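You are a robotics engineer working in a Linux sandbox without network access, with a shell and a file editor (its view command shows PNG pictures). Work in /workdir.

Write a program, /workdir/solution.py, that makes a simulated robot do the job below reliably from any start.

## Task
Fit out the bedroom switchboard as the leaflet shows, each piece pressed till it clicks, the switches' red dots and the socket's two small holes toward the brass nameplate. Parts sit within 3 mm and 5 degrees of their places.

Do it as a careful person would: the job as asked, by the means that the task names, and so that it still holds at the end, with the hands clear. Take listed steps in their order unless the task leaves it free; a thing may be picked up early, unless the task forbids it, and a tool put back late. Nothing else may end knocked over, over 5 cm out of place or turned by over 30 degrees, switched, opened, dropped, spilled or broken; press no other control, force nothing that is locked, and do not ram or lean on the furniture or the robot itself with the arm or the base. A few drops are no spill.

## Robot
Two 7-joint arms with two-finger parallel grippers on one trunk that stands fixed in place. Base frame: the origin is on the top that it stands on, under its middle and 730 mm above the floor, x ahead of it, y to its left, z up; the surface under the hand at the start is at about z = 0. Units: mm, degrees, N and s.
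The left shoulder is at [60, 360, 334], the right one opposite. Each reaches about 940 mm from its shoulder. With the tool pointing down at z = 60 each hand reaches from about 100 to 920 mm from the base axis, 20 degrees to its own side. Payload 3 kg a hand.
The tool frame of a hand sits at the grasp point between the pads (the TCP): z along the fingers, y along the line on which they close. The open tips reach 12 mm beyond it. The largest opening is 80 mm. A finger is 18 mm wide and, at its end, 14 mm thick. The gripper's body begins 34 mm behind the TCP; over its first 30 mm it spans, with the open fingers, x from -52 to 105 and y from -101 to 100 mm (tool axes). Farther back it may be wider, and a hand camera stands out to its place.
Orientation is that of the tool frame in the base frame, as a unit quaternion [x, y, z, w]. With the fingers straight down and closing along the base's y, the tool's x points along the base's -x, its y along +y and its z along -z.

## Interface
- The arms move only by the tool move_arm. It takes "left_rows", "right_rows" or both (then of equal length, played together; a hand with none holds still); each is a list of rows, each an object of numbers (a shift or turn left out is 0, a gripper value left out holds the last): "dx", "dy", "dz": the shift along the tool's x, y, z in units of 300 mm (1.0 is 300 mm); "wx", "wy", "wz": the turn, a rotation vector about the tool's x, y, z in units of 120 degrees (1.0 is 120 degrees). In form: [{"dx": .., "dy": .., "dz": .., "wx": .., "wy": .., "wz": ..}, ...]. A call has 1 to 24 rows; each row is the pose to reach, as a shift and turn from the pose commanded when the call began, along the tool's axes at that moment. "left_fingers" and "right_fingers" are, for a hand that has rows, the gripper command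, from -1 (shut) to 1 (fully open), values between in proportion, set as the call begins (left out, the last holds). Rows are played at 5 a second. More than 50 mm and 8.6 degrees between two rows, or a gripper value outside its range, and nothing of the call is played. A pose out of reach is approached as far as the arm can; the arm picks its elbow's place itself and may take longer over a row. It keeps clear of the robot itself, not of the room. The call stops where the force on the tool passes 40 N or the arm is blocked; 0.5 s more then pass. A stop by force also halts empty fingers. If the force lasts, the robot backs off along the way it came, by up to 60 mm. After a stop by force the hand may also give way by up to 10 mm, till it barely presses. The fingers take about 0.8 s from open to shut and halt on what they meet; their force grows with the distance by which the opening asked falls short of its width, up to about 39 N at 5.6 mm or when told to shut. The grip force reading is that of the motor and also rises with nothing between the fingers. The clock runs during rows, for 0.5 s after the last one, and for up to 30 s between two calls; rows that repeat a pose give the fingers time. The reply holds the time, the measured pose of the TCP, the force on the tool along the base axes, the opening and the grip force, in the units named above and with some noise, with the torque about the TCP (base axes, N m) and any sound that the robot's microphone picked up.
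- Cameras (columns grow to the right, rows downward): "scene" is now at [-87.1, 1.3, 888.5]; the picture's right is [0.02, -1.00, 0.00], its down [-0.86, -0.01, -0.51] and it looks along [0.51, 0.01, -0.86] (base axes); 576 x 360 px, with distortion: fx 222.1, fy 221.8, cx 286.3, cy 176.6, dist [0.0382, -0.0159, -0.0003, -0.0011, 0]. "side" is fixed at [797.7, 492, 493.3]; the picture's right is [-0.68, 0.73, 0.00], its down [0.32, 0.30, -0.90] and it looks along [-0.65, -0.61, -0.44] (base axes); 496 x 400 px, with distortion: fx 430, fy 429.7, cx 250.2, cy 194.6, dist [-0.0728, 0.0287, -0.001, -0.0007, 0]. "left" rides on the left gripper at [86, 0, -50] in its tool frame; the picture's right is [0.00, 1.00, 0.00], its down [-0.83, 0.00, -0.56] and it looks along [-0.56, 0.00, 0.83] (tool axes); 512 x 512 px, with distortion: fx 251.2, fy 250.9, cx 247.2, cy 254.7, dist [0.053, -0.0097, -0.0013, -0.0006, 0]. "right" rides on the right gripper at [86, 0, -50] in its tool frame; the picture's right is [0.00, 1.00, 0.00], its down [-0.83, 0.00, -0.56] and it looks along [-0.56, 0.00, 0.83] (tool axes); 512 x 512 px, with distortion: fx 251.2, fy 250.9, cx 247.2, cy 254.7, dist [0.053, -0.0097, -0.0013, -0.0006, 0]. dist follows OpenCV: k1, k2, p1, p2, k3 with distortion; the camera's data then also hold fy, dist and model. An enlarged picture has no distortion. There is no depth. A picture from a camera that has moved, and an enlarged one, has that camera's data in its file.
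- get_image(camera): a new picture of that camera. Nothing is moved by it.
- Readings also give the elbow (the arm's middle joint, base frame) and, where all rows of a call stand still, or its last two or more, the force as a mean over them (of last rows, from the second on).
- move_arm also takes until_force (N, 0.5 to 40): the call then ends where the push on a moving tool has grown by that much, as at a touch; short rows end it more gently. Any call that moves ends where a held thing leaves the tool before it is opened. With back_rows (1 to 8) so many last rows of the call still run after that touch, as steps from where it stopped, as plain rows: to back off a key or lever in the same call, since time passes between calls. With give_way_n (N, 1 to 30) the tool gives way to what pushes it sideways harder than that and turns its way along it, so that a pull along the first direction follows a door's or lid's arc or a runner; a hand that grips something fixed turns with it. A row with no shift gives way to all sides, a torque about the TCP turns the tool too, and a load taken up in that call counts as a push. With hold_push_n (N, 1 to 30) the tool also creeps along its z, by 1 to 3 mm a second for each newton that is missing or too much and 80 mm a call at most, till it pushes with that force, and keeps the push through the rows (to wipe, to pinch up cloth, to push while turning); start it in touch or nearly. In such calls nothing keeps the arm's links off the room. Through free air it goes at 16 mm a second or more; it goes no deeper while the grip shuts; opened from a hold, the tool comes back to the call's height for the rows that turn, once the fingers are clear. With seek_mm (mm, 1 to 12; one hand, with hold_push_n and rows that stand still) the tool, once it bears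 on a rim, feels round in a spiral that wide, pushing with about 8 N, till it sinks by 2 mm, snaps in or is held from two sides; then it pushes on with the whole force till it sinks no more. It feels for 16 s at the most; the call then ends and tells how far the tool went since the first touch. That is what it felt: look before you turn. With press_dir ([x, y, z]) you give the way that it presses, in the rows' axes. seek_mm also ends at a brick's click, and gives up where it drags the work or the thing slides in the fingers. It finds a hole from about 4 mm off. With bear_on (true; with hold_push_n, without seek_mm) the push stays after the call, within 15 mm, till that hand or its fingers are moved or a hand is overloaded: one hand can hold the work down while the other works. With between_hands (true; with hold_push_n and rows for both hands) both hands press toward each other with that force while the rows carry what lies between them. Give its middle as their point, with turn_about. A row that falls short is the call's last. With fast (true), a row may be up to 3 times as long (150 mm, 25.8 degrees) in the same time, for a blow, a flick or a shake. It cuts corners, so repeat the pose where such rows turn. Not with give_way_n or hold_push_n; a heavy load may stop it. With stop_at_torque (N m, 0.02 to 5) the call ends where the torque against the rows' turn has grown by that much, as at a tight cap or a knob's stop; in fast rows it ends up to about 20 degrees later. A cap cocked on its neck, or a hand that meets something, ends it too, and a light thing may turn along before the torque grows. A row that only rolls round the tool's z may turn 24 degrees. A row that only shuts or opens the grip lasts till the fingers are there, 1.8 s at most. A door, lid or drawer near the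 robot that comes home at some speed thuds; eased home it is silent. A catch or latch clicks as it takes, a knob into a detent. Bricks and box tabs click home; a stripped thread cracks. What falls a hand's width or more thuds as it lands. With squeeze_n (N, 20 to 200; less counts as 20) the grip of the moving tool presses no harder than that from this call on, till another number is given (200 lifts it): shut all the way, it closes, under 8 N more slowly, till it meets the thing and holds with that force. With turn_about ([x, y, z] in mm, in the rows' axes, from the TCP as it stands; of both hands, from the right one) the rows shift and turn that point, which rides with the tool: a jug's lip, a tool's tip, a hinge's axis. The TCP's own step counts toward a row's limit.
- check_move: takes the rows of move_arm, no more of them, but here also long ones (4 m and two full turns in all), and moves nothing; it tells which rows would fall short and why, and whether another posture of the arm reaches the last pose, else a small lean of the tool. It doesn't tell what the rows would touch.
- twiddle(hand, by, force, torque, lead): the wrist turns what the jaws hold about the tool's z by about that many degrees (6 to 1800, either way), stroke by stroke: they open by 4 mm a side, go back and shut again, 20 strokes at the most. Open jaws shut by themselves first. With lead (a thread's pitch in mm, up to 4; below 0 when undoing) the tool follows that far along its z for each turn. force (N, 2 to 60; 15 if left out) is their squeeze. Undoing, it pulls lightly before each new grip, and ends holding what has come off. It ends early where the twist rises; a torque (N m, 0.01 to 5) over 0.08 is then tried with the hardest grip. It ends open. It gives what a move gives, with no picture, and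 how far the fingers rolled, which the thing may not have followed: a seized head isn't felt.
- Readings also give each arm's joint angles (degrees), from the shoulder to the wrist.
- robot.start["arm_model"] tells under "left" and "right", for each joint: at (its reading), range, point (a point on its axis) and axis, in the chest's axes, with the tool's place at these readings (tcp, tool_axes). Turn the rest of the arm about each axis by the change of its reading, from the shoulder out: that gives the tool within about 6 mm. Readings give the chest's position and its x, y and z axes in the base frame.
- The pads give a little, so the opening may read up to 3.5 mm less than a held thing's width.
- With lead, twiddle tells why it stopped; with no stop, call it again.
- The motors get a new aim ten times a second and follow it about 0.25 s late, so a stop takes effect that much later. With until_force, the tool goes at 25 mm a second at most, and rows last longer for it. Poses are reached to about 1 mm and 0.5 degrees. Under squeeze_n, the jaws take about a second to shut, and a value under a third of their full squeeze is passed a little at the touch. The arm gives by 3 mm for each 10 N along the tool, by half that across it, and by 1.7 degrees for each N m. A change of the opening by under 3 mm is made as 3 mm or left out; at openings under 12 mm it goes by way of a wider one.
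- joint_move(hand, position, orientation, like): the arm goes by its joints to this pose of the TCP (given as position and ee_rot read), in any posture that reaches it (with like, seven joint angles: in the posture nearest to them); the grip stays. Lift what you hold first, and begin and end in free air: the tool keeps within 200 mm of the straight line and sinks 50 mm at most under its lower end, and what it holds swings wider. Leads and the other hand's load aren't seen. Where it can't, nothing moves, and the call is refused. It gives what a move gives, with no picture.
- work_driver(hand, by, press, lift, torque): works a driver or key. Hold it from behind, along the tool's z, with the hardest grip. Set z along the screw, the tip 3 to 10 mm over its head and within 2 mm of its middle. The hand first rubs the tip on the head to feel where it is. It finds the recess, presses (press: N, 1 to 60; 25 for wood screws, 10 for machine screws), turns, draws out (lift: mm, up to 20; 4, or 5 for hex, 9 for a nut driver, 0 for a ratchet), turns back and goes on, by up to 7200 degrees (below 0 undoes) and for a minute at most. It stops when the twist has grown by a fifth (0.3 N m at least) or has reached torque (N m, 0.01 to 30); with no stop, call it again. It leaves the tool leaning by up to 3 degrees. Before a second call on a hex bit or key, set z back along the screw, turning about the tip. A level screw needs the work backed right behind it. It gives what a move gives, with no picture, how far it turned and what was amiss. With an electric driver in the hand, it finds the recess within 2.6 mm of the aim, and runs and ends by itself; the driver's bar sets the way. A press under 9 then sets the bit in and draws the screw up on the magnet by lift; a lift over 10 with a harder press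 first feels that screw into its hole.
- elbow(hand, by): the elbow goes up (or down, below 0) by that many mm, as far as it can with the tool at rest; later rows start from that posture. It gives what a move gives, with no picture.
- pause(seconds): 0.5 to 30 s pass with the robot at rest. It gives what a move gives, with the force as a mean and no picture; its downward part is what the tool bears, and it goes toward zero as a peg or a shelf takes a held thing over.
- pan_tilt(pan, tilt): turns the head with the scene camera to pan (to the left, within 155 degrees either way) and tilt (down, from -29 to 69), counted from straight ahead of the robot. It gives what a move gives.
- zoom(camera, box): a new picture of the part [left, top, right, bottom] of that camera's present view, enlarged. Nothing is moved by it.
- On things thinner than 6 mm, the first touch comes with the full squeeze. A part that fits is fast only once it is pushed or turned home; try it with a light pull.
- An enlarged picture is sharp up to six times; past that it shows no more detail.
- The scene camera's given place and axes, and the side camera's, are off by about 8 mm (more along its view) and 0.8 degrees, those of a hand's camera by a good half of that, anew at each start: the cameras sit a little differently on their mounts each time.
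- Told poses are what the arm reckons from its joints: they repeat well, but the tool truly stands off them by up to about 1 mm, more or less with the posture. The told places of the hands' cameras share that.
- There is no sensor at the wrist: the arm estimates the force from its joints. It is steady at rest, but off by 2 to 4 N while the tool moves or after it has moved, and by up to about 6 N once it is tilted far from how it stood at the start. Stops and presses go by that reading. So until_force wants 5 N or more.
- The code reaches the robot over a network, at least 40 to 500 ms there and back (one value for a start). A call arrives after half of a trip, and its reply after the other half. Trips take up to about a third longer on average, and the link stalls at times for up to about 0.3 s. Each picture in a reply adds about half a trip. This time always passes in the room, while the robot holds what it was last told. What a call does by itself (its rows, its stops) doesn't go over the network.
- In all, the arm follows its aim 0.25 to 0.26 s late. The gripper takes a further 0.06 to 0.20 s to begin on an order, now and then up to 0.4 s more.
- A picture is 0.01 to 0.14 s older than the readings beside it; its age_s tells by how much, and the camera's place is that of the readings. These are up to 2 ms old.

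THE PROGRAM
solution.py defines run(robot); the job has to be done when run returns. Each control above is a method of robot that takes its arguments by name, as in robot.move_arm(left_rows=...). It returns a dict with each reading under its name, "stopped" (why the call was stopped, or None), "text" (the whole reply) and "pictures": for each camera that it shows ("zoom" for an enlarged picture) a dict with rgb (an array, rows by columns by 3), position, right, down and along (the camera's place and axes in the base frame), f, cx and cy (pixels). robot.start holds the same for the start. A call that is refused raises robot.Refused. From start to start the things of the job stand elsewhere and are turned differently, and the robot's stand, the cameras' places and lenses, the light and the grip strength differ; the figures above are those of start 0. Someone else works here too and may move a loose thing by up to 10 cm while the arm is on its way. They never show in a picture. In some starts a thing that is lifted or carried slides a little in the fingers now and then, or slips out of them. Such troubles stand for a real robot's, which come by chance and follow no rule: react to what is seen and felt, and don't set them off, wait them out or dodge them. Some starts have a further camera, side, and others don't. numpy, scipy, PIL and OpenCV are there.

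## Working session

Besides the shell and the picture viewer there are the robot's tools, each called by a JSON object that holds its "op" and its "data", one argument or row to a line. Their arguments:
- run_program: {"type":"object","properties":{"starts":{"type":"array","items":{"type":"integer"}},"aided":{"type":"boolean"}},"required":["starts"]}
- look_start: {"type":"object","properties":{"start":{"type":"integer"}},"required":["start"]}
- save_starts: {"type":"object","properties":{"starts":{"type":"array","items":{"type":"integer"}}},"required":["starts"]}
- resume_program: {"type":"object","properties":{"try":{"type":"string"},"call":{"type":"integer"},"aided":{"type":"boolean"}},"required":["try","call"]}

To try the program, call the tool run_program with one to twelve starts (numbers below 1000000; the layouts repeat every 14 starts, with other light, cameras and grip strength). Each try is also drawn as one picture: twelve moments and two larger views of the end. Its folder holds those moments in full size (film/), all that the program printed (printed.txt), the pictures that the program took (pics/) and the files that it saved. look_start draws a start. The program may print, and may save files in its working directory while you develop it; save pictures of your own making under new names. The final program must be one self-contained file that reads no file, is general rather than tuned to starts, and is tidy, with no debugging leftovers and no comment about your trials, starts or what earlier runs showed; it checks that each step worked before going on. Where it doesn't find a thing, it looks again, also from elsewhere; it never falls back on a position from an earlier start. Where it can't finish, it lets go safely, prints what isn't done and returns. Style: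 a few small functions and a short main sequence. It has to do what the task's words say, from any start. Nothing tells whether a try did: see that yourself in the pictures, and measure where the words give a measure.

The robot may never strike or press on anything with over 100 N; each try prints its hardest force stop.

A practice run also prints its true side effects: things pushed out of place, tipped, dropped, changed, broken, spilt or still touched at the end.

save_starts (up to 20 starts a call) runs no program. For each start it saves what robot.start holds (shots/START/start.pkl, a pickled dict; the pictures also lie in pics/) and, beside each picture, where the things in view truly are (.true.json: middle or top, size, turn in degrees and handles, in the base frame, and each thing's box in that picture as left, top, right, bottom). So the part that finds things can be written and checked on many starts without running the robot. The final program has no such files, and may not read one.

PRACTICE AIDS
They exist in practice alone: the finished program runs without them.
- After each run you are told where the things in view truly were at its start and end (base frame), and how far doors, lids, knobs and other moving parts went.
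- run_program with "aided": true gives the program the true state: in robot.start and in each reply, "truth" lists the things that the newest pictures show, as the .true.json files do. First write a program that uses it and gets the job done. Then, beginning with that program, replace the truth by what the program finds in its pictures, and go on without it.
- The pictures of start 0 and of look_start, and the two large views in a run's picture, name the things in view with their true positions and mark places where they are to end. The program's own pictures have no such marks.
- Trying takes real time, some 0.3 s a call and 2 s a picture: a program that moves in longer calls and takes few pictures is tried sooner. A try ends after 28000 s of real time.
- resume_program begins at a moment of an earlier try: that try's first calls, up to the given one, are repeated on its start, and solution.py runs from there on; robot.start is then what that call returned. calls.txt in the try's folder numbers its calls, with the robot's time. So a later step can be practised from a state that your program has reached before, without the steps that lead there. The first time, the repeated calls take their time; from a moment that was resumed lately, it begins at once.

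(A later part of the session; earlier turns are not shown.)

{"op": "run_program", "data": {
  "starts": [68,69,70,71,72,73,74,75,76,77,78,79],
  "aided": true
}}

```text
start 68: the program ran to its end; ended at 802 s after 478 calls; force stops 0; side effects: none; picture: runs/030_start68/film.png
truly, at the start (base frame, mm): empty switchboard middle [220.0, 17.0, 26.0], turned -95.0 degrees; indicator module middle [379.0, 335.0, 26.0], turned -92.0 degrees; bell module middle [208.0, 300.0, 26.0], turned -92.0 degrees; socket module middle [294.0, 348.0, 24.0], turned -92.0 degrees; regulator module middle [292.0, 248.0, 29.0], turned -92.0 degrees; switch module middle [210.0, 370.0, 27.0], turned -92.0 degrees; switch module middle [206.0, 230.0, 27.0], turned 88.0 degrees; switch module middle [377.0, 255.0, 27.0], turned -92.0 degrees; cover frame middle [304.0, -230.0, 21.0], turned -6.0 degrees; fan knob middle [234.0, -318.0, 17.0], turned -96.0 degrees; night light middle [379.0, -333.0, 45.0], turned -96.0 degrees; switchboard leaflet middle [589.0, 28.0, 133.0], turned -91.0 degrees; cover board middle [299.0, -274.0, 13.0], turned -96.0 degrees; module board middle [293.0, 298.0, 4.0], turned -92.0 degrees
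truly, at the end (base frame, mm): empty switchboard middle [221.0, 17.0, 26.0], turned -94.0 degrees; indicator module middle [229.0, 108.0, 50.0], turned -94.0 degrees; bell module middle [220.0, -6.0, 50.0], turned -94.0 degrees; socket module middle [224.0, 51.0, 48.0], turned -94.0 degrees; regulator module middle [215.0, -64.0, 53.0], turned -94.0 degrees; switch module middle [218.0, -29.0, 51.0], turned -95.0 degrees; switch module middle [222.0, 17.0, 51.0], turned -94.0 degrees; switch module middle [227.0, 85.0, 51.0], turned -95.0 degrees; cover frame middle [221.0, 17.0, 57.0], turned 85.0 degrees; fan knob middle [215.0, -64.0, 73.0], turned 176.0 degrees; night light middle [215.0, 52.0, 83.0], turned 86.0 degrees
[53] Setback: the socket is not where it was.
[478] The switchboard is fitted out.
[478] views 138 sim 802s real 1698s cpu 74s

start 69: the program ran to its end; ended at 684 s after 406 calls; force stops 0; side effects: none; picture: runs/030_start69/film.png
truly, at the start (base frame, mm): empty switchboard middle [216.0, 21.0, 26.0], turned -101.0 degrees; indicator module middle [373.0, 368.0, 26.0], turned -86.0 degrees; bell module middle [206.0, 316.0, 26.0], turned -86.0 degrees; socket module middle [287.0, 372.0, 24.0], turned -86.0 degrees; regulator module middle [294.0, 272.0, 29.0], turned -86.0 degrees; switch module middle [201.0, 386.0, 27.0], turned -86.0 degrees; switch module middle [211.0, 246.0, 27.0], turned 94.0 degrees; switch module middle [378.0, 288.0, 27.0], turned -86.0 degrees; cover frame middle [313.0, -223.0, 21.0], turned 1.0 degrees; fan knob middle [254.0, -318.0, 17.0], turned -89.0 degrees; night light middle [399.0, -317.0, 45.0], turned -89.0 degrees; switchboard leaflet middle [570.0, 6.0, 133.0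], turned -90.0 degrees; module board middle [291.0, 322.0, 4.0], turned -86.0 degrees; cover board middle [313.0, -268.0, 13.0], turned -89.0 degrees
truly, at the end (base frame, mm): empty switchboard middle [215.0, 20.0, 26.0], turned -101.0 degrees; indicator module middle [232.0, 110.0, 50.0], turned 79.0 degrees; bell module middle [211.0, -3.0, 50.0], turned -101.0 degrees; socket module middle [221.0, 54.0, 48.0], turned -101.0 degrees; regulator module middle [199.0, -59.0, 53.0], turned -101.0 degrees; switch module middle [206.0, -26.0, 51.0], turned -101.0 degrees; switch module middle [215.0, 20.0, 51.0], turned -101.0 degrees; switch module middle [228.0, 87.0, 51.0], turned -101.0 degrees; cover frame middle [215.0, 20.0, 57.0], turned 79.0 degrees; fan knob middle [199.0, -59.0, 73.0], turned 169.0 degrees; night light middle [213.0, 55.0, 83.0], turned 79.0 degrees; module board middle [291.0, 322.0, 4.0], turned -86.0 degrees
[406] The switchboard is fitted out.
[406] views 101 sim 684s real 1478s cpu 64s

start 70: the program ran to its end; ended at 889 s after 490 calls; force stops 0; side effects: none; picture: runs/030_start70/film.png
truly, at the start (base frame, mm): empty switchboard middle [210.0, -84.0, 26.0], turned -91.0 degrees; indicator module middle [380.0, 245.0, 26.0], turned -90.0 degrees; bell module middle [210.0, 205.0, 26.0], turned -90.0 degrees; socket module middle [295.0, 255.0, 24.0], turned -90.0 degrees; regulator module middle [295.0, 155.0, 29.0], turned -90.0 degrees; switch module middle [210.0, 275.0, 27.0], turned -90.0 degrees; switch module middle [210.0, 135.0, 27.0], turned 90.0 degrees; switch module middle [380.0, 165.0, 27.0], turned -90.0 degrees; cover frame middle [306.0, -314.0, 21.0], turned 4.0 degrees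; fan knob middle [253.0, -414.0, 17.0], turned -86.0 degrees; night light middle [398.0, -403.0, 45.0], turned -86.0 degrees; switchboard leaflet middle [557.0, -19.0, 133.0], turned -89.0 degrees; cover board middle [309.0, -359.0, 13.0], turned -86.0 degrees; module board middle [295.0, 205.0, 4.0], turned -90.0 degrees
truly, at the end (base frame, mm): empty switchboard middle [211.0, -85.0, 26.0], turned -91.0 degrees; indicator module middle [212.0, 7.0, 50.0], turned -91.0 degrees; bell module middle [211.0, -108.0, 50.0], turned 89.0 degrees; socket module middle [211.0, -50.0, 48.0], turned -91.0 degrees; regulator module middle [210.0, -165.0, 53.0], turned -91.0 degrees; switch module middle [210.0, -131.0, 51.0], turned -91.0 degrees; switch module middle [211.0, -85.0, 51.0], turned -91.0 degrees; switch module middle [212.0, -16.0, 51.0], turned -91.0 degrees; cover frame middle [211.0, -85.0, 57.0], turned 89.0 degrees; fan knob middle [210.0, -165.0, 73.0], turned -178.0 degrees; night light middle [202.0, -49.0, 83.0], turned 89.0 degrees; cover board middle [309.0, -359.0, 13.0], turned -86.0 degrees
[65] Setback: the socket is not where it was.
[431] Setback: the light has slid too far in the fingers.
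[490] The switchboard is fitted out.
[490] views 138 sim 889s real 1846s cpu 105s

start 71: the program ran to its end; ended at 1244 s after 553 calls; force stops 0; side effects: none; picture: runs/030_start71/film.png
truly, at the start (base frame, mm): empty switchboard middle [209.0, 20.0, 26.0], turned -103.0 degrees; indicator module middle [373.0, 359.0, 26.0], turned -85.0 degrees; bell module middle [207.0, 304.0, 26.0], turned -85.0 degrees; socket module middle [287.0, 362.0, 24.0], turned -85.0 degrees; regulator module middle [296.0, 262.0, 29.0], turned -85.0 degrees; switch module middle [201.0, 374.0, 27.0], turned -85.0 degrees; switch module middle [213.0, 235.0, 27.0], turned 95.0 degrees; switch module middle [380.0, 279.0, 27.0], turned -85.0 degrees; cover frame middle [317.0, -238.0, 21.0], turned 11.0 degrees; fan knob middle [277.0, -343.0, 17.0], turned -79.0 degrees; night light middle [419.0, -315.0, 45.0], turned -79.0 degrees; switchboard leaflet middle [596.0, 38.0, 133.0], turned -91.0 degrees; module board middle [292.0, 312.0, 4.0], turned -85.0 degrees; cover board middle [326.0, -283.0, 13.0], turned -79.0 degrees
truly, at the end (base frame, mm): empty switchboard middle [208.0, 22.0, 26.0], turned -104.0 degrees; indicator module middle [230.0, 112.0, 50.0], turned 76.0 degrees; bell module middle [203.0, 0.0, 50.0], turned -104.0 degrees; socket module middle [216.0, 56.0, 48.0], turned -104.0 degrees; regulator module middle [189.0, -56.0, 53.0], turned -104.0 degrees; switch module middle [197.0, -22.0, 51.0], turned -104.0 degrees; switch module middle [208.0, 22.0, 51.0], turned -104.0 degrees; switch module middle [225.0, 89.0, 51.0], turned -104.0 degrees; cover frame middle [208.0, 22.0, 57.0], turned 76.0 degrees; fan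 knob middle [189.0, -56.0, 73.0], turned 149.0 degrees; night light middle [208.0, 58.0, 83.0], turned 76.0 degrees
[264] Setback: the switch is not where it was.
[288] Setback: the right hand did not arrive (out of reach).
[315] Setback: the right hand did not arrive (stopped in row 13 (right hand): the held thing left the tool; the commanded pose is now the measured one).
[553] The switchboard is fitted out.
[553] views 166 sim 1244s real 2540s cpu 218s

start 72: the program ran to its end; ended at 1164 s after 566 calls; force stops 0; side effects: none; picture: runs/030_start72/film.png
truly, at the start (base frame, mm): empty switchboard middle [220.0, 18.0, 26.0], turned -99.0 degrees; indicator module middle [378.0, 339.0, 26.0], turned -92.0 degrees; bell module middle [207.0, 305.0, 26.0], turned -92.0 degrees; socket module middle [294.0, 352.0, 24.0], turned -92.0 degrees; regulator module middle [290.0, 252.0, 29.0], turned -92.0 degrees; switch module middle [209.0, 375.0, 27.0], turned -92.0 degrees; switch module middle [205.0, 235.0, 27.0], turned 88.0 degrees; switch module middle [375.0, 259.0, 27.0], turned -92.0 degrees; cover frame middle [340.0, -232.0, 21.0], turned -3.0 degrees; fan knob middle [275.0, -323.0, 17.0], turned -93.0 degrees; night light middle [419.0, -332.0, 45.0], turned -93.0 degrees; switchboard leaflet middle [595.0, 21.0, 133.0], turned -91.0 degrees; cover board middle [337.0, -277.0, 13.0], turned -93.0 degrees; module board middle [292.0, 302.0, 4.0], turned -92.0 degrees
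truly, at the end (base frame, mm): empty switchboard middle [221.0, 17.0, 26.0], turned -99.0 degrees; indicator module middle [235.0, 108.0, 50.0], turned -99.0 degrees; bell module middle [218.0, -5.0, 50.0], turned -99.0 degrees; socket module middle [226.0, 51.0, 48.0], turned -99.0 degrees; regulator module middle [209.0, -62.0, 53.0], turned -99.0 degrees; switch module middle [232.0, 85.0, 51.0], turned -99.0 degrees; switch module middle [221.0, 17.0, 52.0], turned -99.0 degrees; switch module middle [214.0, -28.0, 51.0], turned -99.0 degrees; cover frame middle [221.0, 17.0, 57.0], turned 81.0 degrees; fan knob middle [209.0, -62.0, 73.0], turned 171.0 degrees; night light middle [217.0, 53.0, 83.0], turned 81.0 degrees
[152] Setback: the bell is not where it was.
[211] Setback: the right hand did not arrive (stopped in row 6 (right hand): the held thing left the tool; the commanded pose is now the measured one).
[271] Setback: the right hand did not arrive (stopped in row 6 (right hand): the held thing left the tool; the commanded pose is now the measured one).
[524] Setback: the right hand did not arrive (stopped in row 3 (right hand): the held thing left the tool; the commanded pose is now the measured one).
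[566] The switchboard is fitted out.
[566] views 169 sim 1164s real 2306s cpu 209s

start 73: the program ran to its end; ended at 1014 s after 519 calls; force stops 0; side effects: none; picture: runs/030_start73/film.png
truly, at the start (base frame, mm): empty switchboard middle [202.0, -78.0, 26.0], turned -79.0 degrees; indicator module middle [374.0, 255.0, 26.0], turned -89.0 degrees; bell module middle [205.0, 210.0, 26.0], turned -89.0 degrees; socket module middle [289.0, 263.0, 24.0], turned -89.0 degrees; regulator module middle [291.0, 163.0, 29.0], turned -89.0 degrees; switch module middle [203.0, 280.0, 27.0], turned -89.0 degrees; switch module middle [207.0, 140.0, 27.0], turned 91.0 degrees; switch module middle [376.0, 175.0, 27.0], turned -89.0 degrees; cover frame middle [315.0, -336.0, 21.0], turned 8.0 degrees; fan knob middle [269.0, -438.0, 17.0], turned -82.0 degrees; night light middle [413.0, -418.0, 45.0], turned -82.0 degrees; switchboard leaflet middle [584.0, -76.0, 133.0], turned -90.0 degrees; cover board middle [321.0, -380.0, 13.0], turned -82.0 degrees; module board middle [290.0, 213.0, 4.0], turned -89.0 degrees
truly, at the end (base frame, mm): empty switchboard middle [202.0, -77.0, 26.0], turned -79.0 degrees; indicator module middle [185.0, 13.0, 50.0], turned -79.0 degrees; bell module middle [207.0, -100.0, 50.0], turned 101.0 degrees; socket module middle [196.0, -44.0, 48.0], turned -79.0 degrees; regulator module middle [218.0, -156.0, 53.0], turned 101.0 degrees; switch module middle [212.0, -122.0, 51.0], turned -79.0 degrees; switch module middle [203.0, -77.0, 51.0], turned -79.0 degrees; switch module middle [189.0, -10.0, 51.0], turned -79.0 degrees; cover frame middle [202.0, -77.0, 57.0], turned -79.0 degrees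; fan knob middle [218.0, -156.0, 73.0], turned -160.0 degrees; night light middle [187.0, -46.0, 83.0], turned 101.0 degrees; cover board middle [321.0, -380.0, 13.0], turned -82.0 degrees
[406] Setback: the light has slid too far in the fingers.
[519] The switchboard is fitted out.
[519] views 133 sim 1014s real 2100s cpu 137s

start 74: the program ran to its end; ended at 2261 s after 853 calls; force stops 0; side effects: none; picture: runs/030_start74/film.png
truly, at the start (base frame, mm): empty switchboard middle [202.0, -70.0, 26.0], turned -91.0 degrees; indicator module middle [381.0, 284.0, 26.0], turned -90.0 degrees; bell module middle [211.0, 245.0, 26.0], turned -90.0 degrees; socket module middle [296.0, 294.0, 24.0], turned -90.0 degrees; regulator module middle [296.0, 194.0, 29.0], turned -90.0 degrees; switch module middle [211.0, 315.0, 27.0], turned -90.0 degrees; switch module middle [210.0, 175.0, 27.0], turned 90.0 degrees; switch module middle [381.0, 204.0, 27.0], turned -90.0 degrees; cover frame middle [318.0, -340.0, 21.0], turned -2.0 degrees; fan knob middle [255.0, -433.0, 17.0], turned -92.0 degrees; night light middle [400.0, -438.0, 45.0], turned -92.0 degrees; switchboard leaflet middle [590.0, -52.0, 133.0], turned -91.0 degrees; cover board middle [317.0, -385.0, 13.0], turned -92.0 degrees; module board middle [296.0, 244.0, 4.0], turned -90.0 degrees
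truly, at the end (base frame, mm): empty switchboard middle [201.0, -71.0, 26.0], turned -91.0 degrees; indicator module middle [204.0, 22.0, 50.0], turned -91.0 degrees; bell module middle [201.0, -94.0, 50.0], turned -92.0 degrees; socket module middle [202.0, -36.0, 48.0], turned -91.0 degrees; regulator module middle [199.0, -151.0, 53.0], turned 88.0 degrees; switch module middle [200.0, -117.0, 51.0], turned -92.0 degrees; switch module middle [202.0, -71.0, 51.0], turned -91.0 degrees; switch module middle [203.0, -2.0, 52.0], turned -92.0 degrees; cover frame middle [201.0, -71.0, 57.0], turned 89.0 degrees; fan knob middle [199.0, -151.0, 73.0], turned -180.0 degrees; night light middle [347.0, -60.0, 61.0], turned 82.0 degrees; cover board middle [317.0, -385.0, 13.0], turned -92.0 degrees
[267] Setback: the right hand did not arrive (stopped in row 5 (right hand): the held thing left the tool; the commanded pose is now the measured one).
[408] Setback: the light has slid too far in the fingers.
[444] Setback: the right hand did not arrive (stopped in row 16 (right hand): the held thing left the tool; the commanded pose is now the measured one).
[477] Setback: the switchboard is not where it was.
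[518] Setback: the switchboard is not where it was.
[565] Setback: the switchboard is not where it was.
[605] Setback: the switchboard is not where it was.
[645] Setback: the switchboard is not where it was.
[693] Setback: the switchboard is not where it was.
[793] Setback: no light was found.
[851] Setback: no light was found.
[853] Not fitted: light.
[853] views 298 sim 2261s real 4404s cpu 684s

start 75: the program ran to its end; ended at 2100 s after 877 calls; force stops 0; side effects: sb night on the floor; picture: runs/030_start75/film.png
truly, at the start (base frame, mm): empty switchboard middle [207.0, -88.0, 26.0], turned -90.0 degrees; indicator module middle [367.0, 252.0, 26.0], turned -86.0 degrees; bell module middle [200.0, 200.0, 26.0], turned -86.0 degrees; socket module middle [281.0, 256.0, 24.0], turned -86.0 degrees; regulator module middle [288.0, 156.0, 29.0], turned -86.0 degrees; switch module middle [195.0, 270.0, 27.0], turned -86.0 degrees; switch module middle [205.0, 130.0, 27.0], turned 94.0 degrees; switch module middle [372.0, 172.0, 27.0], turned -86.0 degrees; cover frame middle [316.0, -351.0, 21.0], turned -8.0 degrees; fan knob middle [243.0, -436.0, 17.0], turned -98.0 degrees; night light middle [387.0, -457.0, 45.0], turned -98.0 degrees; switchboard leaflet middle [554.0, -4.0, 133.0], turned -85.0 degrees; cover board middle [310.0, -395.0, 13.0], turned -98.0 degrees; module board middle [285.0, 206.0, 4.0], turned -86.0 degrees
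truly, at the end (base frame, mm): empty switchboard middle [207.0, -89.0, 26.0], turned -90.0 degrees; indicator module middle [206.0, 3.0, 50.0], turned -90.0 degrees; bell module middle [207.0, -112.0, 50.0], turned 90.0 degrees; socket module middle [206.0, -55.0, 48.0], turned -90.0 degrees; regulator module middle [207.0, -170.0, 53.0], turned -90.0 degrees; switch module middle [207.0, -135.0, 52.0], turned -90.0 degrees; switch module middle [207.0, -89.0, 51.0], turned -90.0 degrees; switch module middle [207.0, -20.0, 51.0], turned -89.0 degrees; cover frame middle [207.0, -89.0, 57.0], turned 90.0 degrees; fan knob middle [207.0, -170.0, 73.0], turned 174.0 degrees; night light middle [-104.0, 613.0, -717.0], turned 71.0 degrees; cover board middle [310.0, -395.0, 13.0], turned -98.0 degrees
[267] Setback: the left hand did not arrive (stopped in row 4 (left hand): the held thing left the tool; the commanded pose is now the measured one).
[425] Setback: the right hand did not arrive (stopped in row 21 (right hand): the held thing left the tool; the commanded pose is now the measured one).
[466] Setback: the light has slid too far in the fingers.
[535] Setback: the right hand did not arrive (stopped in row 14 (right hand): the held thing left the tool; the commanded pose is now the measured one).
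[583] Setback: no light was found.
[631] Setback: no light was found.
[676] Setback: no light was found.
[727] Setback: no light was found.
[777] Setback: no light was found.
[824] Setback: no light was found.
[875] Setback: no light was found.
[877] Not fitted: light.
[877] views 322 sim 2099s real 3966s cpu 449s

start 76: the program ran to its end; ended at 1101 s after 590 calls; force stops 1, the hardest at 40 N; side effects: none; picture: runs/030_start76/film.png
truly, at the start (base frame, mm): empty switchboard middle [217.0, -129.0, 26.0], turned -80.0 degrees; indicator module middle [365.0, 240.0, 26.0], turned -81.0 degrees; bell module middle [204.0, 174.0, 26.0], turned -81.0 degrees; socket module middle [280.0, 236.0, 24.0], turned -81.0 degrees; regulator module middle [295.0, 138.0, 29.0], turned -81.0 degrees; switch module middle [193.0, 243.0, 27.0], turned -81.0 degrees; switch module middle [215.0, 105.0, 27.0], turned 99.0 degrees; switch module middle [378.0, 161.0, 27.0], turned -81.0 degrees; cover frame middle [299.0, -395.0, 21.0], turned 8.0 degrees; fan knob middle [253.0, -498.0, 17.0], turned -82.0 degrees; night light middle [396.0, -477.0, 45.0], turned -82.0 degrees; switchboard leaflet middle [585.0, -205.0, 133.0], turned -87.0 degrees; cover board middle [305.0, -440.0, 13.0], turned -82.0 degrees
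truly, at the end (base frame, mm): empty switchboard middle [217.0, -129.0, 26.0], turned -81.0 degrees; indicator module middle [203.0, -38.0, 50.0], turned -81.0 degrees; bell module middle [221.0, -152.0, 51.0], turned -81.0 degrees; socket module middle [212.0, -95.0, 48.0], turned -81.0 degrees; regulator module middle [230.0, -208.0, 53.0], turned 99.0 degrees; switch module middle [225.0, -174.0, 51.0], turned -81.0 degrees; switch module middle [217.0, -129.0, 51.0], turned -81.0 degrees; switch module middle [206.0, -61.0, 51.0], turned -81.0 degrees; cover frame middle [217.0, -129.0, 57.0], turned -81.0 degrees; fan knob middle [230.0, -208.0, 73.0], turned -163.0 degrees; night light middle [84.0, -74.0, 13.0], turned 5.0 degrees; cover board middle [305.0, -440.0, 13.0], turned -82.0 degrees
[51] Setback: the socket is not where it was.
[134] Setback: the left hand did not arrive (out of reach).
[517] Setback: the light did not click home.
[559] Setback: no hand can get at the light.
[590] Not fitted: light.
[590] views 153 sim 1090s real 2322s cpu 117s

start 77: the program ran to its end; ended at 1338 s after 665 calls; force stops 0; side effects: none; picture: runs/030_start77/film.png
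truly, at the start (base frame, mm): empty switchboard middle [209.0, -86.0, 26.0], turned -81.0 degrees; indicator module middle [380.0, 245.0, 26.0], turned -90.0 degrees; bell module middle [210.0, 205.0, 26.0], turned -90.0 degrees; socket module middle [295.0, 255.0, 24.0], turned -90.0 degrees; regulator module middle [295.0, 155.0, 29.0], turned -90.0 degrees; switch module middle [210.0, 275.0, 27.0], turned -90.0 degrees; switch module middle [210.0, 135.0, 27.0], turned 90.0 degrees; switch module middle [380.0, 165.0, 27.0], turned -90.0 degrees; cover frame middle [310.0, -332.0, 21.0], turned -5.0 degrees; fan knob middle [242.0, -421.0, 17.0], turned -95.0 degrees; night light middle [386.0, -435.0, 45.0], turned -95.0 degrees; switchboard leaflet middle [584.0, -112.0, 133.0], turned -89.0 degrees; cover board middle [306.0, -377.0, 13.0], turned -95.0 degrees; module board middle [295.0, 205.0, 4.0], turned -90.0 degrees
truly, at the end (base frame, mm): empty switchboard middle [209.0, -86.0, 26.0], turned -81.0 degrees; indicator module middle [195.0, 5.0, 50.0], turned -81.0 degrees; bell module middle [213.0, -108.0, 50.0], turned -81.0 degrees; socket module middle [204.0, -52.0, 48.0], turned -81.0 degrees; regulator module middle [222.0, -165.0, 53.0], turned -81.0 degrees; switch module middle [217.0, -131.0, 51.0], turned -81.0 degrees; switch module middle [209.0, -86.0, 51.0], turned -82.0 degrees; switch module middle [199.0, -17.0, 51.0], turned -82.0 degrees; cover frame middle [209.0, -86.0, 57.0], turned -81.0 degrees; fan knob middle [222.0, -165.0, 73.0], turned -175.0 degrees; night light middle [195.0, -52.0, 84.0], turned -81.0 degrees; cover board middle [306.0, -377.0, 13.0], turned -96.0 degrees
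[149] Setback: the right hand did not arrive (stopped in row 16 (right hand): the held thing left the tool; the commanded pose is now the measured one).
[272] Setback: the left hand did not arrive (stopped in row 10 (left hand): the held thing left the tool; the commanded pose is now the measured one).
[328] Setback: the left hand did not arrive (stopped in row 10 (left hand): the held thing left the tool; the commanded pose is now the measured one).
[665] The switchboard is fitted out.
[665] views 221 sim 1337s real 2751s cpu 299s

start 78: the program ran to its end; ended at 979 s after 528 calls; force stops 0; side effects: none; picture: runs/030_start78/film.png
truly, at the start (base frame, mm): empty switchboard middle [214.0, -74.0, 26.0], turned -89.0 degrees; indicator module middle [373.0, 272.0, 26.0], turned -91.0 degrees; bell module middle [202.0, 237.0, 26.0], turned -91.0 degrees; socket module middle [288.0, 284.0, 24.0], turned -91.0 degrees; regulator module middle [286.0, 184.0, 29.0], turned -91.0 degrees; switch module middle [204.0, 306.0, 27.0], turned -91.0 degrees; switch module middle [200.0, 167.0, 27.0], turned 89.0 degrees; switch module middle [371.0, 192.0, 27.0], turned -91.0 degrees; cover frame middle [329.0, -332.0, 21.0], turned -15.0 degrees; fan knob middle [247.0, -409.0, 17.0], turned -105.0 degrees; night light middle [387.0, -445.0, 45.0], turned -105.0 degrees; switchboard leaflet middle [590.0, -77.0, 133.0], turned -90.0 degrees; cover board middle [318.0, -376.0, 13.0], turned -105.0 degrees
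truly, at the end (base frame, mm): empty switchboard middle [214.0, -75.0, 26.0], turned -90.0 degrees; indicator module middle [214.0, 17.0, 50.0], turned -89.0 degrees; bell module middle [215.0, -98.0, 50.0], turned -90.0 degrees; socket module middle [214.0, -40.0, 48.0], turned -90.0 degrees; regulator module middle [215.0, -155.0, 53.0], turned -90.0 degrees; switch module middle [215.0, -75.0, 51.0], turned -90.0 degrees; switch module middle [214.0, -6.0, 51.0], turned -90.0 degrees; switch module middle [215.0, -121.0, 51.0], turned -90.0 degrees; cover frame middle [214.0, -75.0, 57.0], turned 90.0 degrees; fan knob middle [215.0, -155.0, 73.0], turned 151.0 degrees; night light middle [205.0, -40.0, 83.0], turned -90.0 degrees; cover board middle [318.0, -376.0, 13.0], turned -105.0 degrees
[210] Setback: the right hand did not arrive (stopped in row 8 (right hand): the held thing left the tool; the commanded pose is now the measured one).
[344] Setback: the right hand did not arrive (stopped in row 10 (right hand): the held thing left the tool; the commanded pose is now the measured one).
[528] The switchboard is fitted out.
[528] views 146 sim 979s real 2022s cpu 148s

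start 79: the program ran to its end; ended at 837 s after 443 calls; force stops 0; side effects: none; picture: runs/030_start79/film.png
truly, at the start (base frame, mm): empty switchboard middle [201.0, -74.0, 26.0], turned -93.0 degrees; indicator module middle [380.0, 245.0, 26.0], turned -90.0 degrees; bell module middle [210.0, 205.0, 26.0], turned -90.0 degrees; socket module middle [295.0, 255.0, 24.0], turned -90.0 degrees; regulator module middle [295.0, 155.0, 29.0], turned -90.0 degrees; switch module middle [210.0, 275.0, 27.0], turned -90.0 degrees; switch module middle [210.0, 135.0, 27.0], turned 90.0 degrees; switch module middle [380.0, 165.0, 27.0], turned -90.0 degrees; cover frame middle [299.0, -326.0, 21.0], turned 2.0 degrees; fan knob middle [243.0, -423.0, 17.0], turned -88.0 degrees; night light middle [388.0, -418.0, 45.0], turned -88.0 degrees; switchboard leaflet middle [566.0, 40.0, 133.0], turned -94.0 degrees; cover board middle [301.0, -371.0, 13.0], turned -88.0 degrees
truly, at the end (base frame, mm): empty switchboard middle [202.0, -76.0, 26.0], turned -93.0 degrees; indicator module middle [208.0, 16.0, 50.0], turned -94.0 degrees; bell module middle [201.0, -99.0, 50.0], turned 87.0 degrees; socket module middle [204.0, -42.0, 48.0], turned -93.0 degrees; regulator module middle [197.0, -156.0, 53.0], turned 87.0 degrees; switch module middle [200.0, -122.0, 51.0], turned -93.0 degrees; switch module middle [202.0, -76.0, 51.0], turned -93.0 degrees; switch module middle [206.0, -7.0, 51.0], turned -93.0 degrees; cover frame middle [202.0, -76.0, 57.0], turned 87.0 degrees; fan knob middle [197.0, -156.0, 73.0], turned 10.0 degrees; night light middle [196.0, -41.0, 83.0], turned -93.0 degrees; cover board middle [301.0, -371.0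, 13.0], turned -88.0 degrees
[356] Setback: the knob is not where it was.
[443] The switchboard is fitted out.
[443] views 115 sim 836s real 1833s cpu 84s
```

```bash
cd /workdir; for s in 70 76; do echo "== $s"; grep -m1 -A32 "MOVE light" runs/030_start$s/trace.txt | cut -c1-170 | grep -v -E "CHECK|pick/look"; done
```

```text
== 70
[417 t739] MOVE light [ 397.6 -403.4    9.4] right w36.2 yaw 4 lean 30 -> seat -2 lean 30 tilt 0>0 0s [ 48 -35] [-31 -17]
[431 t772]   v124 line_up/look light sure 0.75 moved [ 0.4  0.2 -0.2  0.   0.  -0. ] at [202.9 -51.4  88.8] 88.6
[431 t772]   v124 line_up/look light sure 0.93 moved [-1.3  0.  -1.9  0.1 -8.1  0.1] at [210.7 -51.8  88.8] 88.7
[431 t772] Setback: the light has slid too far in the fingers.
[434 t781]     stopped: row 8 (right hand): TOUCH | heard: None [403.7, -402.1, 62.7] [-0.6, -1.7, 2.8] 35.4
[443 t802]     TEXT [] [0.1, -36.2, -0.1, 142.8, 0.0, 73.1, 0.2] [-27.5, -25.8, -31.9, 153.3, -17.1, 50.0, -16.1]
[458 t833] SURVEY 3s v125-131 light [ 475 -398   13] t88 (true t88 off 1)
[458 t833] MOVE light [ 441.1 -399.7   11.5] right w36.2 yaw 2 lean 43 -> seat 179 lean -45 tilt 88>0 1s [-27 -15] [-6  0]
[470 t858]   v135 line_up/look light sure 0.90 moved [ 0.3  0.1 -0.1 -0.1  0.2  0.1] at [200.2 -51.   88.1] 88.7
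[470 t858]   v135 line_up/look board9 sure 0.95 moved [-0.4 -0.8  0.6 -0.   0.   0.1] at [210.6 -84.8   0.6] -91.1
[471 t859]     at glide [-0.2  1.1 38.5] [-1.6 -0.1  2.5]  
[472 t860]     at feel [-0.6  0.1 19.3] [-2.   0.9  3.1]  
[473 t860]   v136 line_up/look light sure 0.93 moved [ 0.1 -0.  -0.  -0.   0.2  0. ] at [202.7 -49.9  68.4] 89.2
[473 t860]   v136 line_up/look board9 sure 0.98 moved [-0.2 -0.3 -0.2  0.   0.   0.1] at [210.9 -84.9   0.4] -91.0
[474 t862]     at settle [ 0.5 -0.3 17. ] [-2.2  0.1  3. ]  
[475 t863]     at settle [ 0.5 -0.3 17. ] [-2.3  0.4  3.1]  
[476 t864]     at settle [-0.2  0.1 17. ] [-2.6  0.   2.7]  
[477 t865]     at settle [ 0.   0.4 17.1] [-1.3 -0.3  1.8]  
[478 t866]     at settle [-0.2 -0.6 16.9] [-1.4 -0.4  1.7]  
[479 t869]     stopped: row 9 (right hand): TOUCH | heard: None [214.9, -49.7, 93.7] [-1.7, 0.6, 3.4] 35.1
[479 t869]     at feel [-0.4 -0.   5.7] [-1.7  0.6  3.4]  
[480 t870]     at press [-0.4 -0.1  5.6] [-3.1 -0.5 11.1]  
[481 t871]     at press [-0.5  0.1  5.2] [-4.1 -0.9 14.4]  
[482 t872]     at press [-0.5  0.   4.5] [-4.2 -1.6 18.3]  
[483 t874]     at press [-0.2  0.1  1.9] [-4.  -1.7 19.7]  
[484 t875]     stopped:  | heard: snap [215.4, -49.9, 88.2] [-3.7, -2.1, 20.0] 35.1
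[484 t875]     at press [-0.2  0.1  0.3] [-3.7 -2.1 20. ] CLICK [ 14  12 144  35  60]
== 76
[466 t847] MOVE light [ 395.8 -476.6   10.4] right w36.2 yaw 8 lean 38 -> seat 9 lean 38 tilt 0>0 0s [157  16] [-25 -13]
[467 t853]     TEXT ['left hand out of reach, approached as far as the arm can: row 3 (row 3: the arm would meet the other arm; short by 38.0 mm and 0.0 degrees)', "left 
[468 t858]     TEXT [] [0.0, -36.2, 0.1, 142.8, 0.0, 73.3, 0.3] [-33.8, -24.7, -25.4, 153.3, -13.8, 50.4, -18.0]
[481 t880]   v133 line_up/look light sure 0.50 moved [-0.1 -0.1 -0.1  0.  -0.3 -0.1] at [202.1 -95.3  90.5] 99.0
[481 t880]   v133 line_up/look light sure 0.92 moved [-0.6 -0.2 -1.6  0.2 -5.6  0.1] at [207.  -94.8  90.6] 98.9
[481 t880]   v133 line_up/look board9 sure 0.86 moved [ 0.8  0.6 -0.3  0.   0.   0.5] at [ 215.3 -127.6    0.3] -80.6
[482 t883]     at glide [ 0.5 -0.4 41.1] [ 0.7 -1.6  2.3]  
[483 t884]     at feel [-0.9  0.  19.1] [ 1.  -1.1  2.6]  
[484 t884]   v134 line_up/look light sure 0.93 moved [ 0.3  0.  -0.1  0.  -0.   0.1] at [201.1 -94.5  68.7] 99.0
[484 t884]   v134 line_up/look board9 sure 0.97 moved [ 0.3 -0.4  0.1  0.   0.   0.1] at [ 215.7 -127.3    0.3] -80.5
[485 t886]     at settle [-0.3  0.  17. ] [ 0.8 -1.   1.7]  
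[486 t887]     at settle [-0.3 -0.1 16.9] [ 0.4 -0.7  2. ]  
[487 t889]     stopped: row 5 (right hand): TOUCH | heard: None [209.8, -94.2, 100.9] [1.0, -0.6, 2.5] 35.2
[487 t889]     at feel [-0.3 -0.2 14. ] [ 1.  -0.6  2.5]  
[488 t890]     stopped: row 4 (right hand): TOUCH | heard: None [210.2, -94.6, 100.6] [0.9, -2.0, 3.6] 35.2
[488 t890]     at feel [ 0.1 -0.1 13.8] [ 0.9 -2.   3.6]  
[489 t908]     TEXT ["right joints allow a turn about the tool's z of: [100.0, -230.0]", 'the right tool went since the first touch: [-2.6, 1.5, -1.1]'] [-26.9, -26.1, -3
[489 t908]     at seek [-2.  -1.8 12.8] [ 1.8 -4.9 10. ]  
[490 t909]     at glide [-1.1 -0.2 17.1] [ 0.4 -0.6  1. ]  
[491 t910]     at feel [-0.1  0.3 19.1] [ 0.8 -1.   2. ]  
[492 t910]   v135 line_up/look light sure 0.92 moved [-0.6  0.2 -1.   0.   2.4 -0.1] at [200.9 -94.4  69.2] 98.9
[492 t910]   v135 line_up/look board9 sure 0.82 moved [ 0.   0.2  0.  -0.   0.   0. ] at [ 215.5 -127.3    0.4] -80.5
[493 t912]     at settle [ 0.4 -0.1 17.5] [ 0.4 -1.   1.8]  
[494 t913]     at settle [ 0.3 -0.1 17.4] [ 0.8 -1.3  1.5]  
[495 t914]     stopped: row 5 (right hand): TOUCH | heard: None [209.3, -95.4, 100.2] [0.8, -1.5, 3.4] 35.2
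[495 t914]     at feel [ 0.3  0.5 13.5] [ 0.8 -1.5  3.4]  
[496 t916]     stopped: row 4 (right hand): TOUCH | heard: None [209.8, -95.2, 100.0] [1.0, -1.3, 3.2] 35.2
[496 t916]     at feel [ 0.1  0.8 13.3] [ 1.  -1.3  3.2]  
[497 t933]     TEXT ["right joints allow a turn about the tool's z of: [100.0, -230.0]", 'the right tool went since the first touch: [0.3, 2.9, -1.2]'] [-27.0, -26.1, -32
[497 t933]     at seek [-3.4  1.  12.2] [-0.3 -3.4 10.8]  
```

```bash
cd /workdir && for s in 68 69 71 72 73 74 75 77 78 79; do echo "== $s"; grep -A400 -m1 "MOVE light" runs/030_start$s/trace.txt | grep -E "MOVE|Setback|SURVEY|left the tool" | cut -c1-165 | head -14; done
```

```text
== 68
[444 t738] MOVE light [ 379.2 -331.8   11.1] right w36.2 yaw 174 lean 0 -> seat -5 lean 1 tilt 0>1 0s [ 74 -53] [-36 -21]
== 69
[367 t610] MOVE light [ 398.3 -315.9   10.6] right w36.2 yaw -179 lean 0 -> seat -11 lean 0 tilt 0>0 0s [ 83 -73] [-32 -17]
== 71
[516 t1167] MOVE light [ 419.3 -314.2   10.5] right w36.2 yaw -169 lean 0 -> seat -14 lean 0 tilt 0>0 0s [ 77 -53] [-22 -11]
== 72
[510 t1032] MOVE light [ 418.7 -332.3   10.4] right w36.2 yaw 176 lean 0 -> seat -9 lean 0 tilt 0>0 0s [ 78 -62] [-32 -17]
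[524 t1060]     stopped: row 3 (right hand): the held thing left the tool | heard: None [419.8, -331.5, 131.4] [-0.2, 0.7, -0.3] 0.0
[524 t1060] Setback: the right hand did not arrive (stopped in row 3 (right hand): the held thing left the tool; the commanded pose is now the measured one).
[539 t1120] SURVEY 30s v158-162 light [ 419 -333   45] t0 (true t0 off 2)
[539 t1120] MOVE light [ 418.9 -333.2   11. ] right w36.2 yaw -4 lean -0 -> seat 171 lean -0 tilt 0>0 0s [-26 -14] [-9  0]
== 73
[391 t705] MOVE light [ 413.8 -416.    10.7] right w36.2 yaw 8 lean 30 -> seat 11 lean 31 tilt 0>1 0s [142  24] [13  6]
[406 t737] Setback: the light has slid too far in the fingers.
[428 t791] SURVEY 8s v102-109 light [ 375 -437   29] t110 (true t111 off 2)
[428 t791] MOVE light [ 406.3 -432.6   39.9] right w24.2 yaw 12 lean -5 -> [373.7  34.   24.4] 101 lean 4 tilt 110>101 5s [-28 -15] [46 16]
[444 t828] MOVE light [373.7  34.   24.4] left w24.2 yaw -79 lean 56 -> [349.5 180.8   9.4] -169 lean -38 tilt 101>8 5s [-28 -15] [ 40 -41]
[485 t947] SURVEY 36s v118-126 light [361 112  21] t102 (true t103 off 2)
[485 t947] MOVE light [355.3 143.8  27.8] left w36.2 yaw -80 lean 57 -> seat 10 lean -45 tilt 102>0 1s [13  5] [14  7]
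[488 t960] MOVE light [355.3 143.8  27.8] left w36.2 yaw -80 lean 57 -> seat -170 lean -45 tilt 102>0 2s [ 22 -31] [14  7]
== 74
[393 t759] MOVE light [ 400.6 -438.1   10.8] right w36.2 yaw -2 lean 30 -> seat -1 lean 31 tilt 0>1 0s [ 72 -63] [-13  -7]
[408 t792] Setback: the light has slid too far in the fingers.
[434 t882] SURVEY 34s v114-121 light [ 478 -435   13] t88 (true t88 off 1)
[434 t882] MOVE light [ 445.4 -429.1   11.6] right w36.2 yaw -10 lean 43 -> seat 178 lean -45 tilt 88>0 1s [-27 -15] [-1 -4]
[444 t903]     stopped: row 16 (right hand): the held thing left the tool | heard: thud [563.0, -364.4, 220.0] [-0.3, -1.1, -0.2] 0.0
[444 t903] Setback: the right hand did not arrive (stopped in row 16 (right hand): the held thing left the tool; the commanded pose is now the measured one).
[465 t977] SURVEY 35s v125-133 light [ 629 -392   13] t89 (true t88 off 1)
[465 t977] MOVE light [ 595.2 -389.8   12.4] right w36.2 yaw -3 lean 44 -> seat 179 lean -45 tilt 89>0 2s [-23 -12] [ 4 -6]
[477 t1008] Setback: the switchboard is not where it was.
[503 t1099] SURVEY 36s v138-147 light [ 628 -393   13] t88 (true t88 off 1)
[503 t1099] MOVE light [ 594.4 -391.1   12. ] right w36.2 yaw -3 lean 43 -> seat 178 lean -45 tilt 88>0 1s [-21 -11] [ 4 -9]
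[518 t1138] Setback: the switchboard is not where it was.
[550 t1237] SURVEY 40s v153-164 light [ 627 -395   13] t88 (true t88 off 1)
[550 t1237] MOVE light [ 593.2 -393.4   11.9] right w36.2 yaw -3 lean 43 -> seat 178 lean -45 tilt 88>0 1s [-15  -8] [4 3]
== 75
[413 t798] MOVE light [ 385.9 -457.4    9.9] right w36.2 yaw -9 lean 38 -> seat 0 lean 38 tilt 0>0 0s [ 48 -34] [-12  -6]
[425 t830]     stopped: row 21 (right hand): the held thing left the tool | heard: thud [337.3, -57.4, 209.1] [-1.3, -0.4, 3.3] 0.0
[425 t830] Setback: the right hand did not arrive (stopped in row 21 (right hand): the held thing left the tool; the commanded pose is now the measured one).
[455 t893] SURVEY 7s v119-129 light [350 -69  18] t90 (true t90 off 0)
[455 t893] MOVE light [383.3 -71.9  18.2] left w24.2 yaw -4 lean -8 -> [345.1 -77.6   5.5] -90 lean 53 tilt 90>30 5s [-27 -15] [16 21]
[466 t921] Setback: the light has slid too far in the fingers.
[487 t970] SURVEY 2s v133-138 light [344 -74  19] t104 (true t105 off 1)
[487 t970] MOVE light [366.7 -50.8  27.5] left w24.2 yaw -135 lean 22 -> [335.  180.2  15.8] -180 lean -37 tilt 104>45 5s [33 13] [-23 -12]
[523 t1052] SURVEY 4s v143-149 light [294 183  27] t91 (true t90 off 1)
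[523 t1052] MOVE light [327.4 181.7  27.2] right w24.2 yaw -2 lean -31 -> [345.  -55.4   1.4] 90 lean 52 tilt 91>8 5s [15 23] [-24 -13]
[535 t1086]     stopped: row 14 (right hand): the held thing left the tool | heard: thud [249.8, 157.4, 208.2] [-1.1, 0.0, 1.3] 0.0
[535 t1086] Setback: the right hand did not arrive (stopped in row 14 (right hand): the held thing left the tool; the commanded pose is now the measured one).
[583 t1180] SURVEY 39s v153-176  MISSING ['light'] [('light', (-104.0, 613.0, -717.0), 88)]
[583 t1180] Setback: no light was found.
== 77
[630 t1268] MOVE light [ 386.9 -433.9   10.3] right w36.2 yaw 175 lean -30 -> seat -172 lean -30 tilt 1>0 0s [ 47 -29] [-32 -18]
== 78
[493 t910] MOVE light [ 388.4 -445.7   10.5] right w36.2 yaw 166 lean -30 -> seat 179 lean -30 tilt 0>0 0s [ 30 -18] [-35 -20]
== 79
[400 t747] MOVE light [ 388.6 -418.1   10.6] right w36.2 yaw 2 lean 38 -> seat -4 lean 37 tilt 0>0 0s [ 33 -20] [-32 -17]
```

```bash
cd /workdir && for s in 71 72 74 75 77 78; do echo "== $s"; grep -E "MOVE|Setback|SURVEY|left the tool" runs/030_start$s/trace.txt | grep -v "Setback.*left the tool" | grep -v light | awk '/left the tool|Setback/{p=6; print prev} p>0{print; p--} {prev=$0}' | sed -e 's/stopped: //; s/the held thing left the tool/LOST/; s/ [0-9]*s \[ *-*[0-9]* *-*[0-9]*\] \[.*//' | uniq | cut -c1-140 | awk '/-> seat/{if(f){print; f=0}; last=$0; next} /LOST|Setback/{if(!f)print last; f=1} f{print}'; done
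```

```text
== 71

[264 t529] Setback: the switch is not where it was.
[284 t590] SURVEY 27s v76-87 switch [206 291  27] t0 (true t0 off 1)
[284 t590] MOVE switch [205.6 290.9   8.6] right w22.3 yaw -179 lean -30 -> [345.   0.   0.] 166 lean -30 tilt 0>0
[288 t611] Setback: the right hand did not arrive (out of reach).
[304 t665] SURVEY 25s v88-95 switch [206 291  28] t0 (true t0 off 1)
[304 t665] MOVE switch [206.1 290.8   8.9] right w22.3 yaw -179 lean -30 -> [345.   0.   0.] 166 lean -30 tilt 0>0
[315 t690]     row 13 (right hand): LOST | heard: thud [378.1, 135.8, 195.9] [-1.1, -0.3, -2.5] 0.0
[339 t761] SURVEY 31s v99-110 switch [463 220  12] t84 (true t84 off 1)
[339 t761] MOVE switch [458.1 237.9   9.8] left w52.20832072017947 yaw -30 lean -0 -> [349.3  17.7   9. ] -58 lean -0 tilt 84>84
[375 t864] SURVEY 27s v115-124 switch [346   0  11] t84 (true t84 off 1)
[375 t864] MOVE switch [350.9  18.2   9.3] left w45 yaw -104 lean 39 -> [379.4 237.7   9.1] 76 lean -38 tilt 84>8
[418 t977] SURVEY 31s v129-141 switch [380 236  27] t0 (true t0 off 1)
== 72
[145 t280] MOVE bell [345.   0.   0.] left w45 yaw -99 lean 7 -> seat -99 lean 7 tilt 0>0
[152 t296] Setback: the bell is not where it was.
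[173 t352] SURVEY 24s v49-61 bell [301 -80  18] t1 (true t0 off 1)
[173 t352] MOVE bell [300.5 -80.5   0.3] left w45 yaw -85 lean 22 -> seat -99 lean 22 tilt 1>0
[198 t393] MOVE switch [374.9 258.    8.6] right w45 yaw 88 lean -0 -> seat 81 lean -0 tilt 0>0
[211 t418]     row 6 (right hand): LOST | heard: thud [307.0, 173.9, 135.0] [0.8, -0.5, 1.6] 7.4
[242 t499] SURVEY 23s v71-82 switch [206 235  27] t0 (true t0 off 1); switch [212 374  28] t0 (true t0 off 1); switch [352 165  11] t84 (tru
[242 t499] MOVE switch [205.8 234.6   8.6] right w22.3 yaw 178 lean -7 -> [380.   0.   0.] -9 lean -7 tilt 0>0
[261 t543] MOVE switch [380.   0.   0.] right w45 yaw 81 lean -0 -> seat 81 lean -0 tilt 0>0
[261 t543] MOVE switch [380.   0.   0.] right w45 yaw 81 lean -0 -> seat 81 lean -0 tilt 0>0
[271 t559]     row 6 (right hand): LOST | heard: thud [294.3, 50.3, 134.9] [0.2, -2.3, 0.2] 2.9
[295 t620] SURVEY 27s v90-102 switch [211 374  28] t0 (true t0 off 1); switch [345  11  11] t84 (true t84 off 2); switch [353 164  13] t87 (
[295 t620] MOVE switch [211.4 373.7   9.2] left w22.3 yaw -2 lean 45 -> [345. -60.   0.] -9 lean 45 tilt 0>0
[312 t661] MOVE switch [345. -60.   0.] right w45 yaw 81 lean -0 -> seat 81 lean -0 tilt 0>0
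[481 t985] MOVE knob [ 273.7 -323.3    8.6] left w29.7 yaw -151 lean 0 -> seat 111 lean -0 tilt 0>0
[524 t1060]     row 3 (right hand): LOST | heard: None [419.8, -331.5, 131.4] [-0.2, 0.7, -0.3] 0.0
== 74

[267 t513]     row 5 (right hand): LOST | heard: None [236.6, 313.3, 149.1] [-2.7, 0.5, -0.8] 0.0
[291 t581] SURVEY 31s v76-87 switch [319 261  27] t0 (true t0 off 1)
[291 t581] MOVE switch [319.  261.3   8.6] left w45 yaw -12 lean 15 -> seat -91 lean 15 tilt 0>0
[362 t705] MOVE knob [345. -60.   0.] left w29.7 yaw -62 lean -0 -> seat 118 lean -0 tilt 0>0
[444 t903]     row 16 (right hand): LOST | heard: thud [563.0, -364.4, 220.0] [-0.3, -1.1, -0.2] 0.0
[477 t1008] Setback: the switchboard is not where it was.
[518 t1138] Setback: the switchboard is not where it was.
[565 t1278] Setback: the switchboard is not where it was.
[605 t1405] Setback: the switchboard is not where it was.
[645 t1532] Setback: the switchboard is not where it was.
[693 t1672] Setback: the switchboard is not where it was.
[695 t1682]     row 19 (right hand): LOST | heard: thud [627.6, -396.0, 83.1] [-2.0, 0.5, -0.5] 0.0
== 75

[267 t508]     row 4 (left hand): LOST | heard: None [204.9, 270.8, 138.5] [-3.0, 2.4, -2.1] 0.0
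[289 t571] SURVEY 28s v79-89 switch [214 265  27] t0 (true t0 off 0)
[289 t571] MOVE switch [214.1 264.7   8.2] right w45 yaw 108 lean -22 -> [345. -60.   0.] -180 lean -23 tilt 0>0
[308 t615] MOVE switch [345. -60.   0.] left w45 yaw 0 lean -0 -> seat -90 lean -0 tilt 0>0
[384 t748] MOVE knob [345. -60.   0.] left w29.7 yaw -60 lean -0 -> seat 120 lean -0 tilt 0>0
[425 t830]     row 21 (right hand): LOST | heard: thud [337.3, -57.4, 209.1] [-1.3, -0.4, 3.3] 0.0
[535 t1086]     row 14 (right hand): LOST | heard: thud [249.8, 157.4, 208.2] [-1.1, 0.0, 1.3] 0.0
== 77

[149 t301]     row 16 (right hand): LOST | heard: thud [344.0, -60.2, 123.2] [-0.2, -1.8, 0.8] 0.0
[175 t359] SURVEY 26s v55-69 bell [345 -93  18] t180 (true t180 off 4)
[175 t359] MOVE bell [345.3 -93.1  35.7] left w45 yaw -161 lean -23 -> [396.9 242.5  26.8] 8 lean 53 tilt 180>105
[218 t464] SURVEY 28s v74-88 bell [384 240  19] t84 (true t84 off 1)
[218 t464] MOVE bell [401.7 242.   17.3] right w45 yaw -172 lean 46 -> [345. 240.   8.] -172 lean -38 tilt 84>0
[220 t478] MOVE bell [401.7 242.   17.3] right w45 yaw 8 lean -24 -> [344.7 -57.7   1.1] 98 lean 52 tilt 84>8
[262 t568] MOVE bell [343.9 -56.8   0.1] left w45 yaw -84 lean 0 -> seat -128 lean -0 tilt 0>0
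[262 t568] MOVE bell [343.9 -56.8   0.1] left w45 yaw -84 lean 0 -> seat -128 lean -0 tilt 0>0
[272 t597]     row 10 (left hand): LOST | heard: thud [475.4, 82.9, 134.6] [0.8, -1.3, 0.3] 1.8
[300 t657] SURVEY 35s v111-125 bell [338  73  11] t84 (true t84 off 1)
[300 t657] MOVE bell [334.6  90.2   9.1] left w45 yaw -78 lean 46 -> [345. 240.   8.] -113 lean -38 tilt 84>0
[318 t704] MOVE bell [345. 240.   8.] left w45 yaw -113 lean -7 -> seat 67 lean -7 tilt 0>0
[318 t704] MOVE bell [345. 240.   8.] left w45 yaw -113 lean -7 -> seat 67 lean -7 tilt 0>0
[328 t718]     row 10 (left hand): LOST | heard: thud [389.1, 276.6, 149.8] [0.9, 0.3, -0.5] 10.4
[362 t796] SURVEY 28s v133-147 bell [384 355  11] t84 (true t84 off 1)
[362 t796] MOVE bell [382.4 372.1   9.1] left w45 yaw -83 lean 39 -> [347.3 240.3   9.1] -172 lean -38 tilt 84>8
[403 t897] SURVEY 31s v152-166 bell [347 239  26] t0 (true t0 off 1)
[403 t897] MOVE bell [346.6 239.6   8. ] left w45 yaw 9 lean -0 -> seat -82 lean -0 tilt 0>0
== 78
[197 t367] MOVE switch [371.2 191.2   7.9] right w45 yaw 88 lean 7 -> seat 90 lean 8 tilt 0>0
[210 t391]     row 8 (right hand): LOST | heard: thud [306.3, 140.0, 150.2] [0.8, 2.9, -1.5] 0.0
[235 t454] SURVEY 28s v65-77 switch [205 307  28] t0 (true t0 off 1); switch [202 167  27] t0 (true t0 off 2); switch [309 259  19] t84 (tru
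[235 t454] MOVE switch [202.3 167.4   8.4] right w45 yaw 88 lean -0 -> [345. -60.   0.] 0 lean -0 tilt 0>0
[253 t495] MOVE switch [345. -60.   0.] left w45 yaw 0 lean 7 -> seat -90 lean 7 tilt 0>0
[301 t576] MOVE switch [345. -60.   0.] left w45 yaw -90 lean -0 -> seat -90 lean -0 tilt 0>0
[344 t644]     row 10 (right hand): LOST | heard: thud [349.5, 81.6, 138.1] [-0.8, 2.6, -1.8] 2.3
[372 t710] SURVEY 30s v101-113 switch [312 189  19] t84 (true t84 off 1)
[372 t710] MOVE switch [293.2 189.4  17.3] left w45 yaw -180 lean -32 -> [310. -60.   0.] 0 lean 52 tilt 84>0
[390 t757] MOVE switch [310. -60.   0.] left w45 yaw 0 lean 7 -> seat -90 lean 7 tilt 0>0
```

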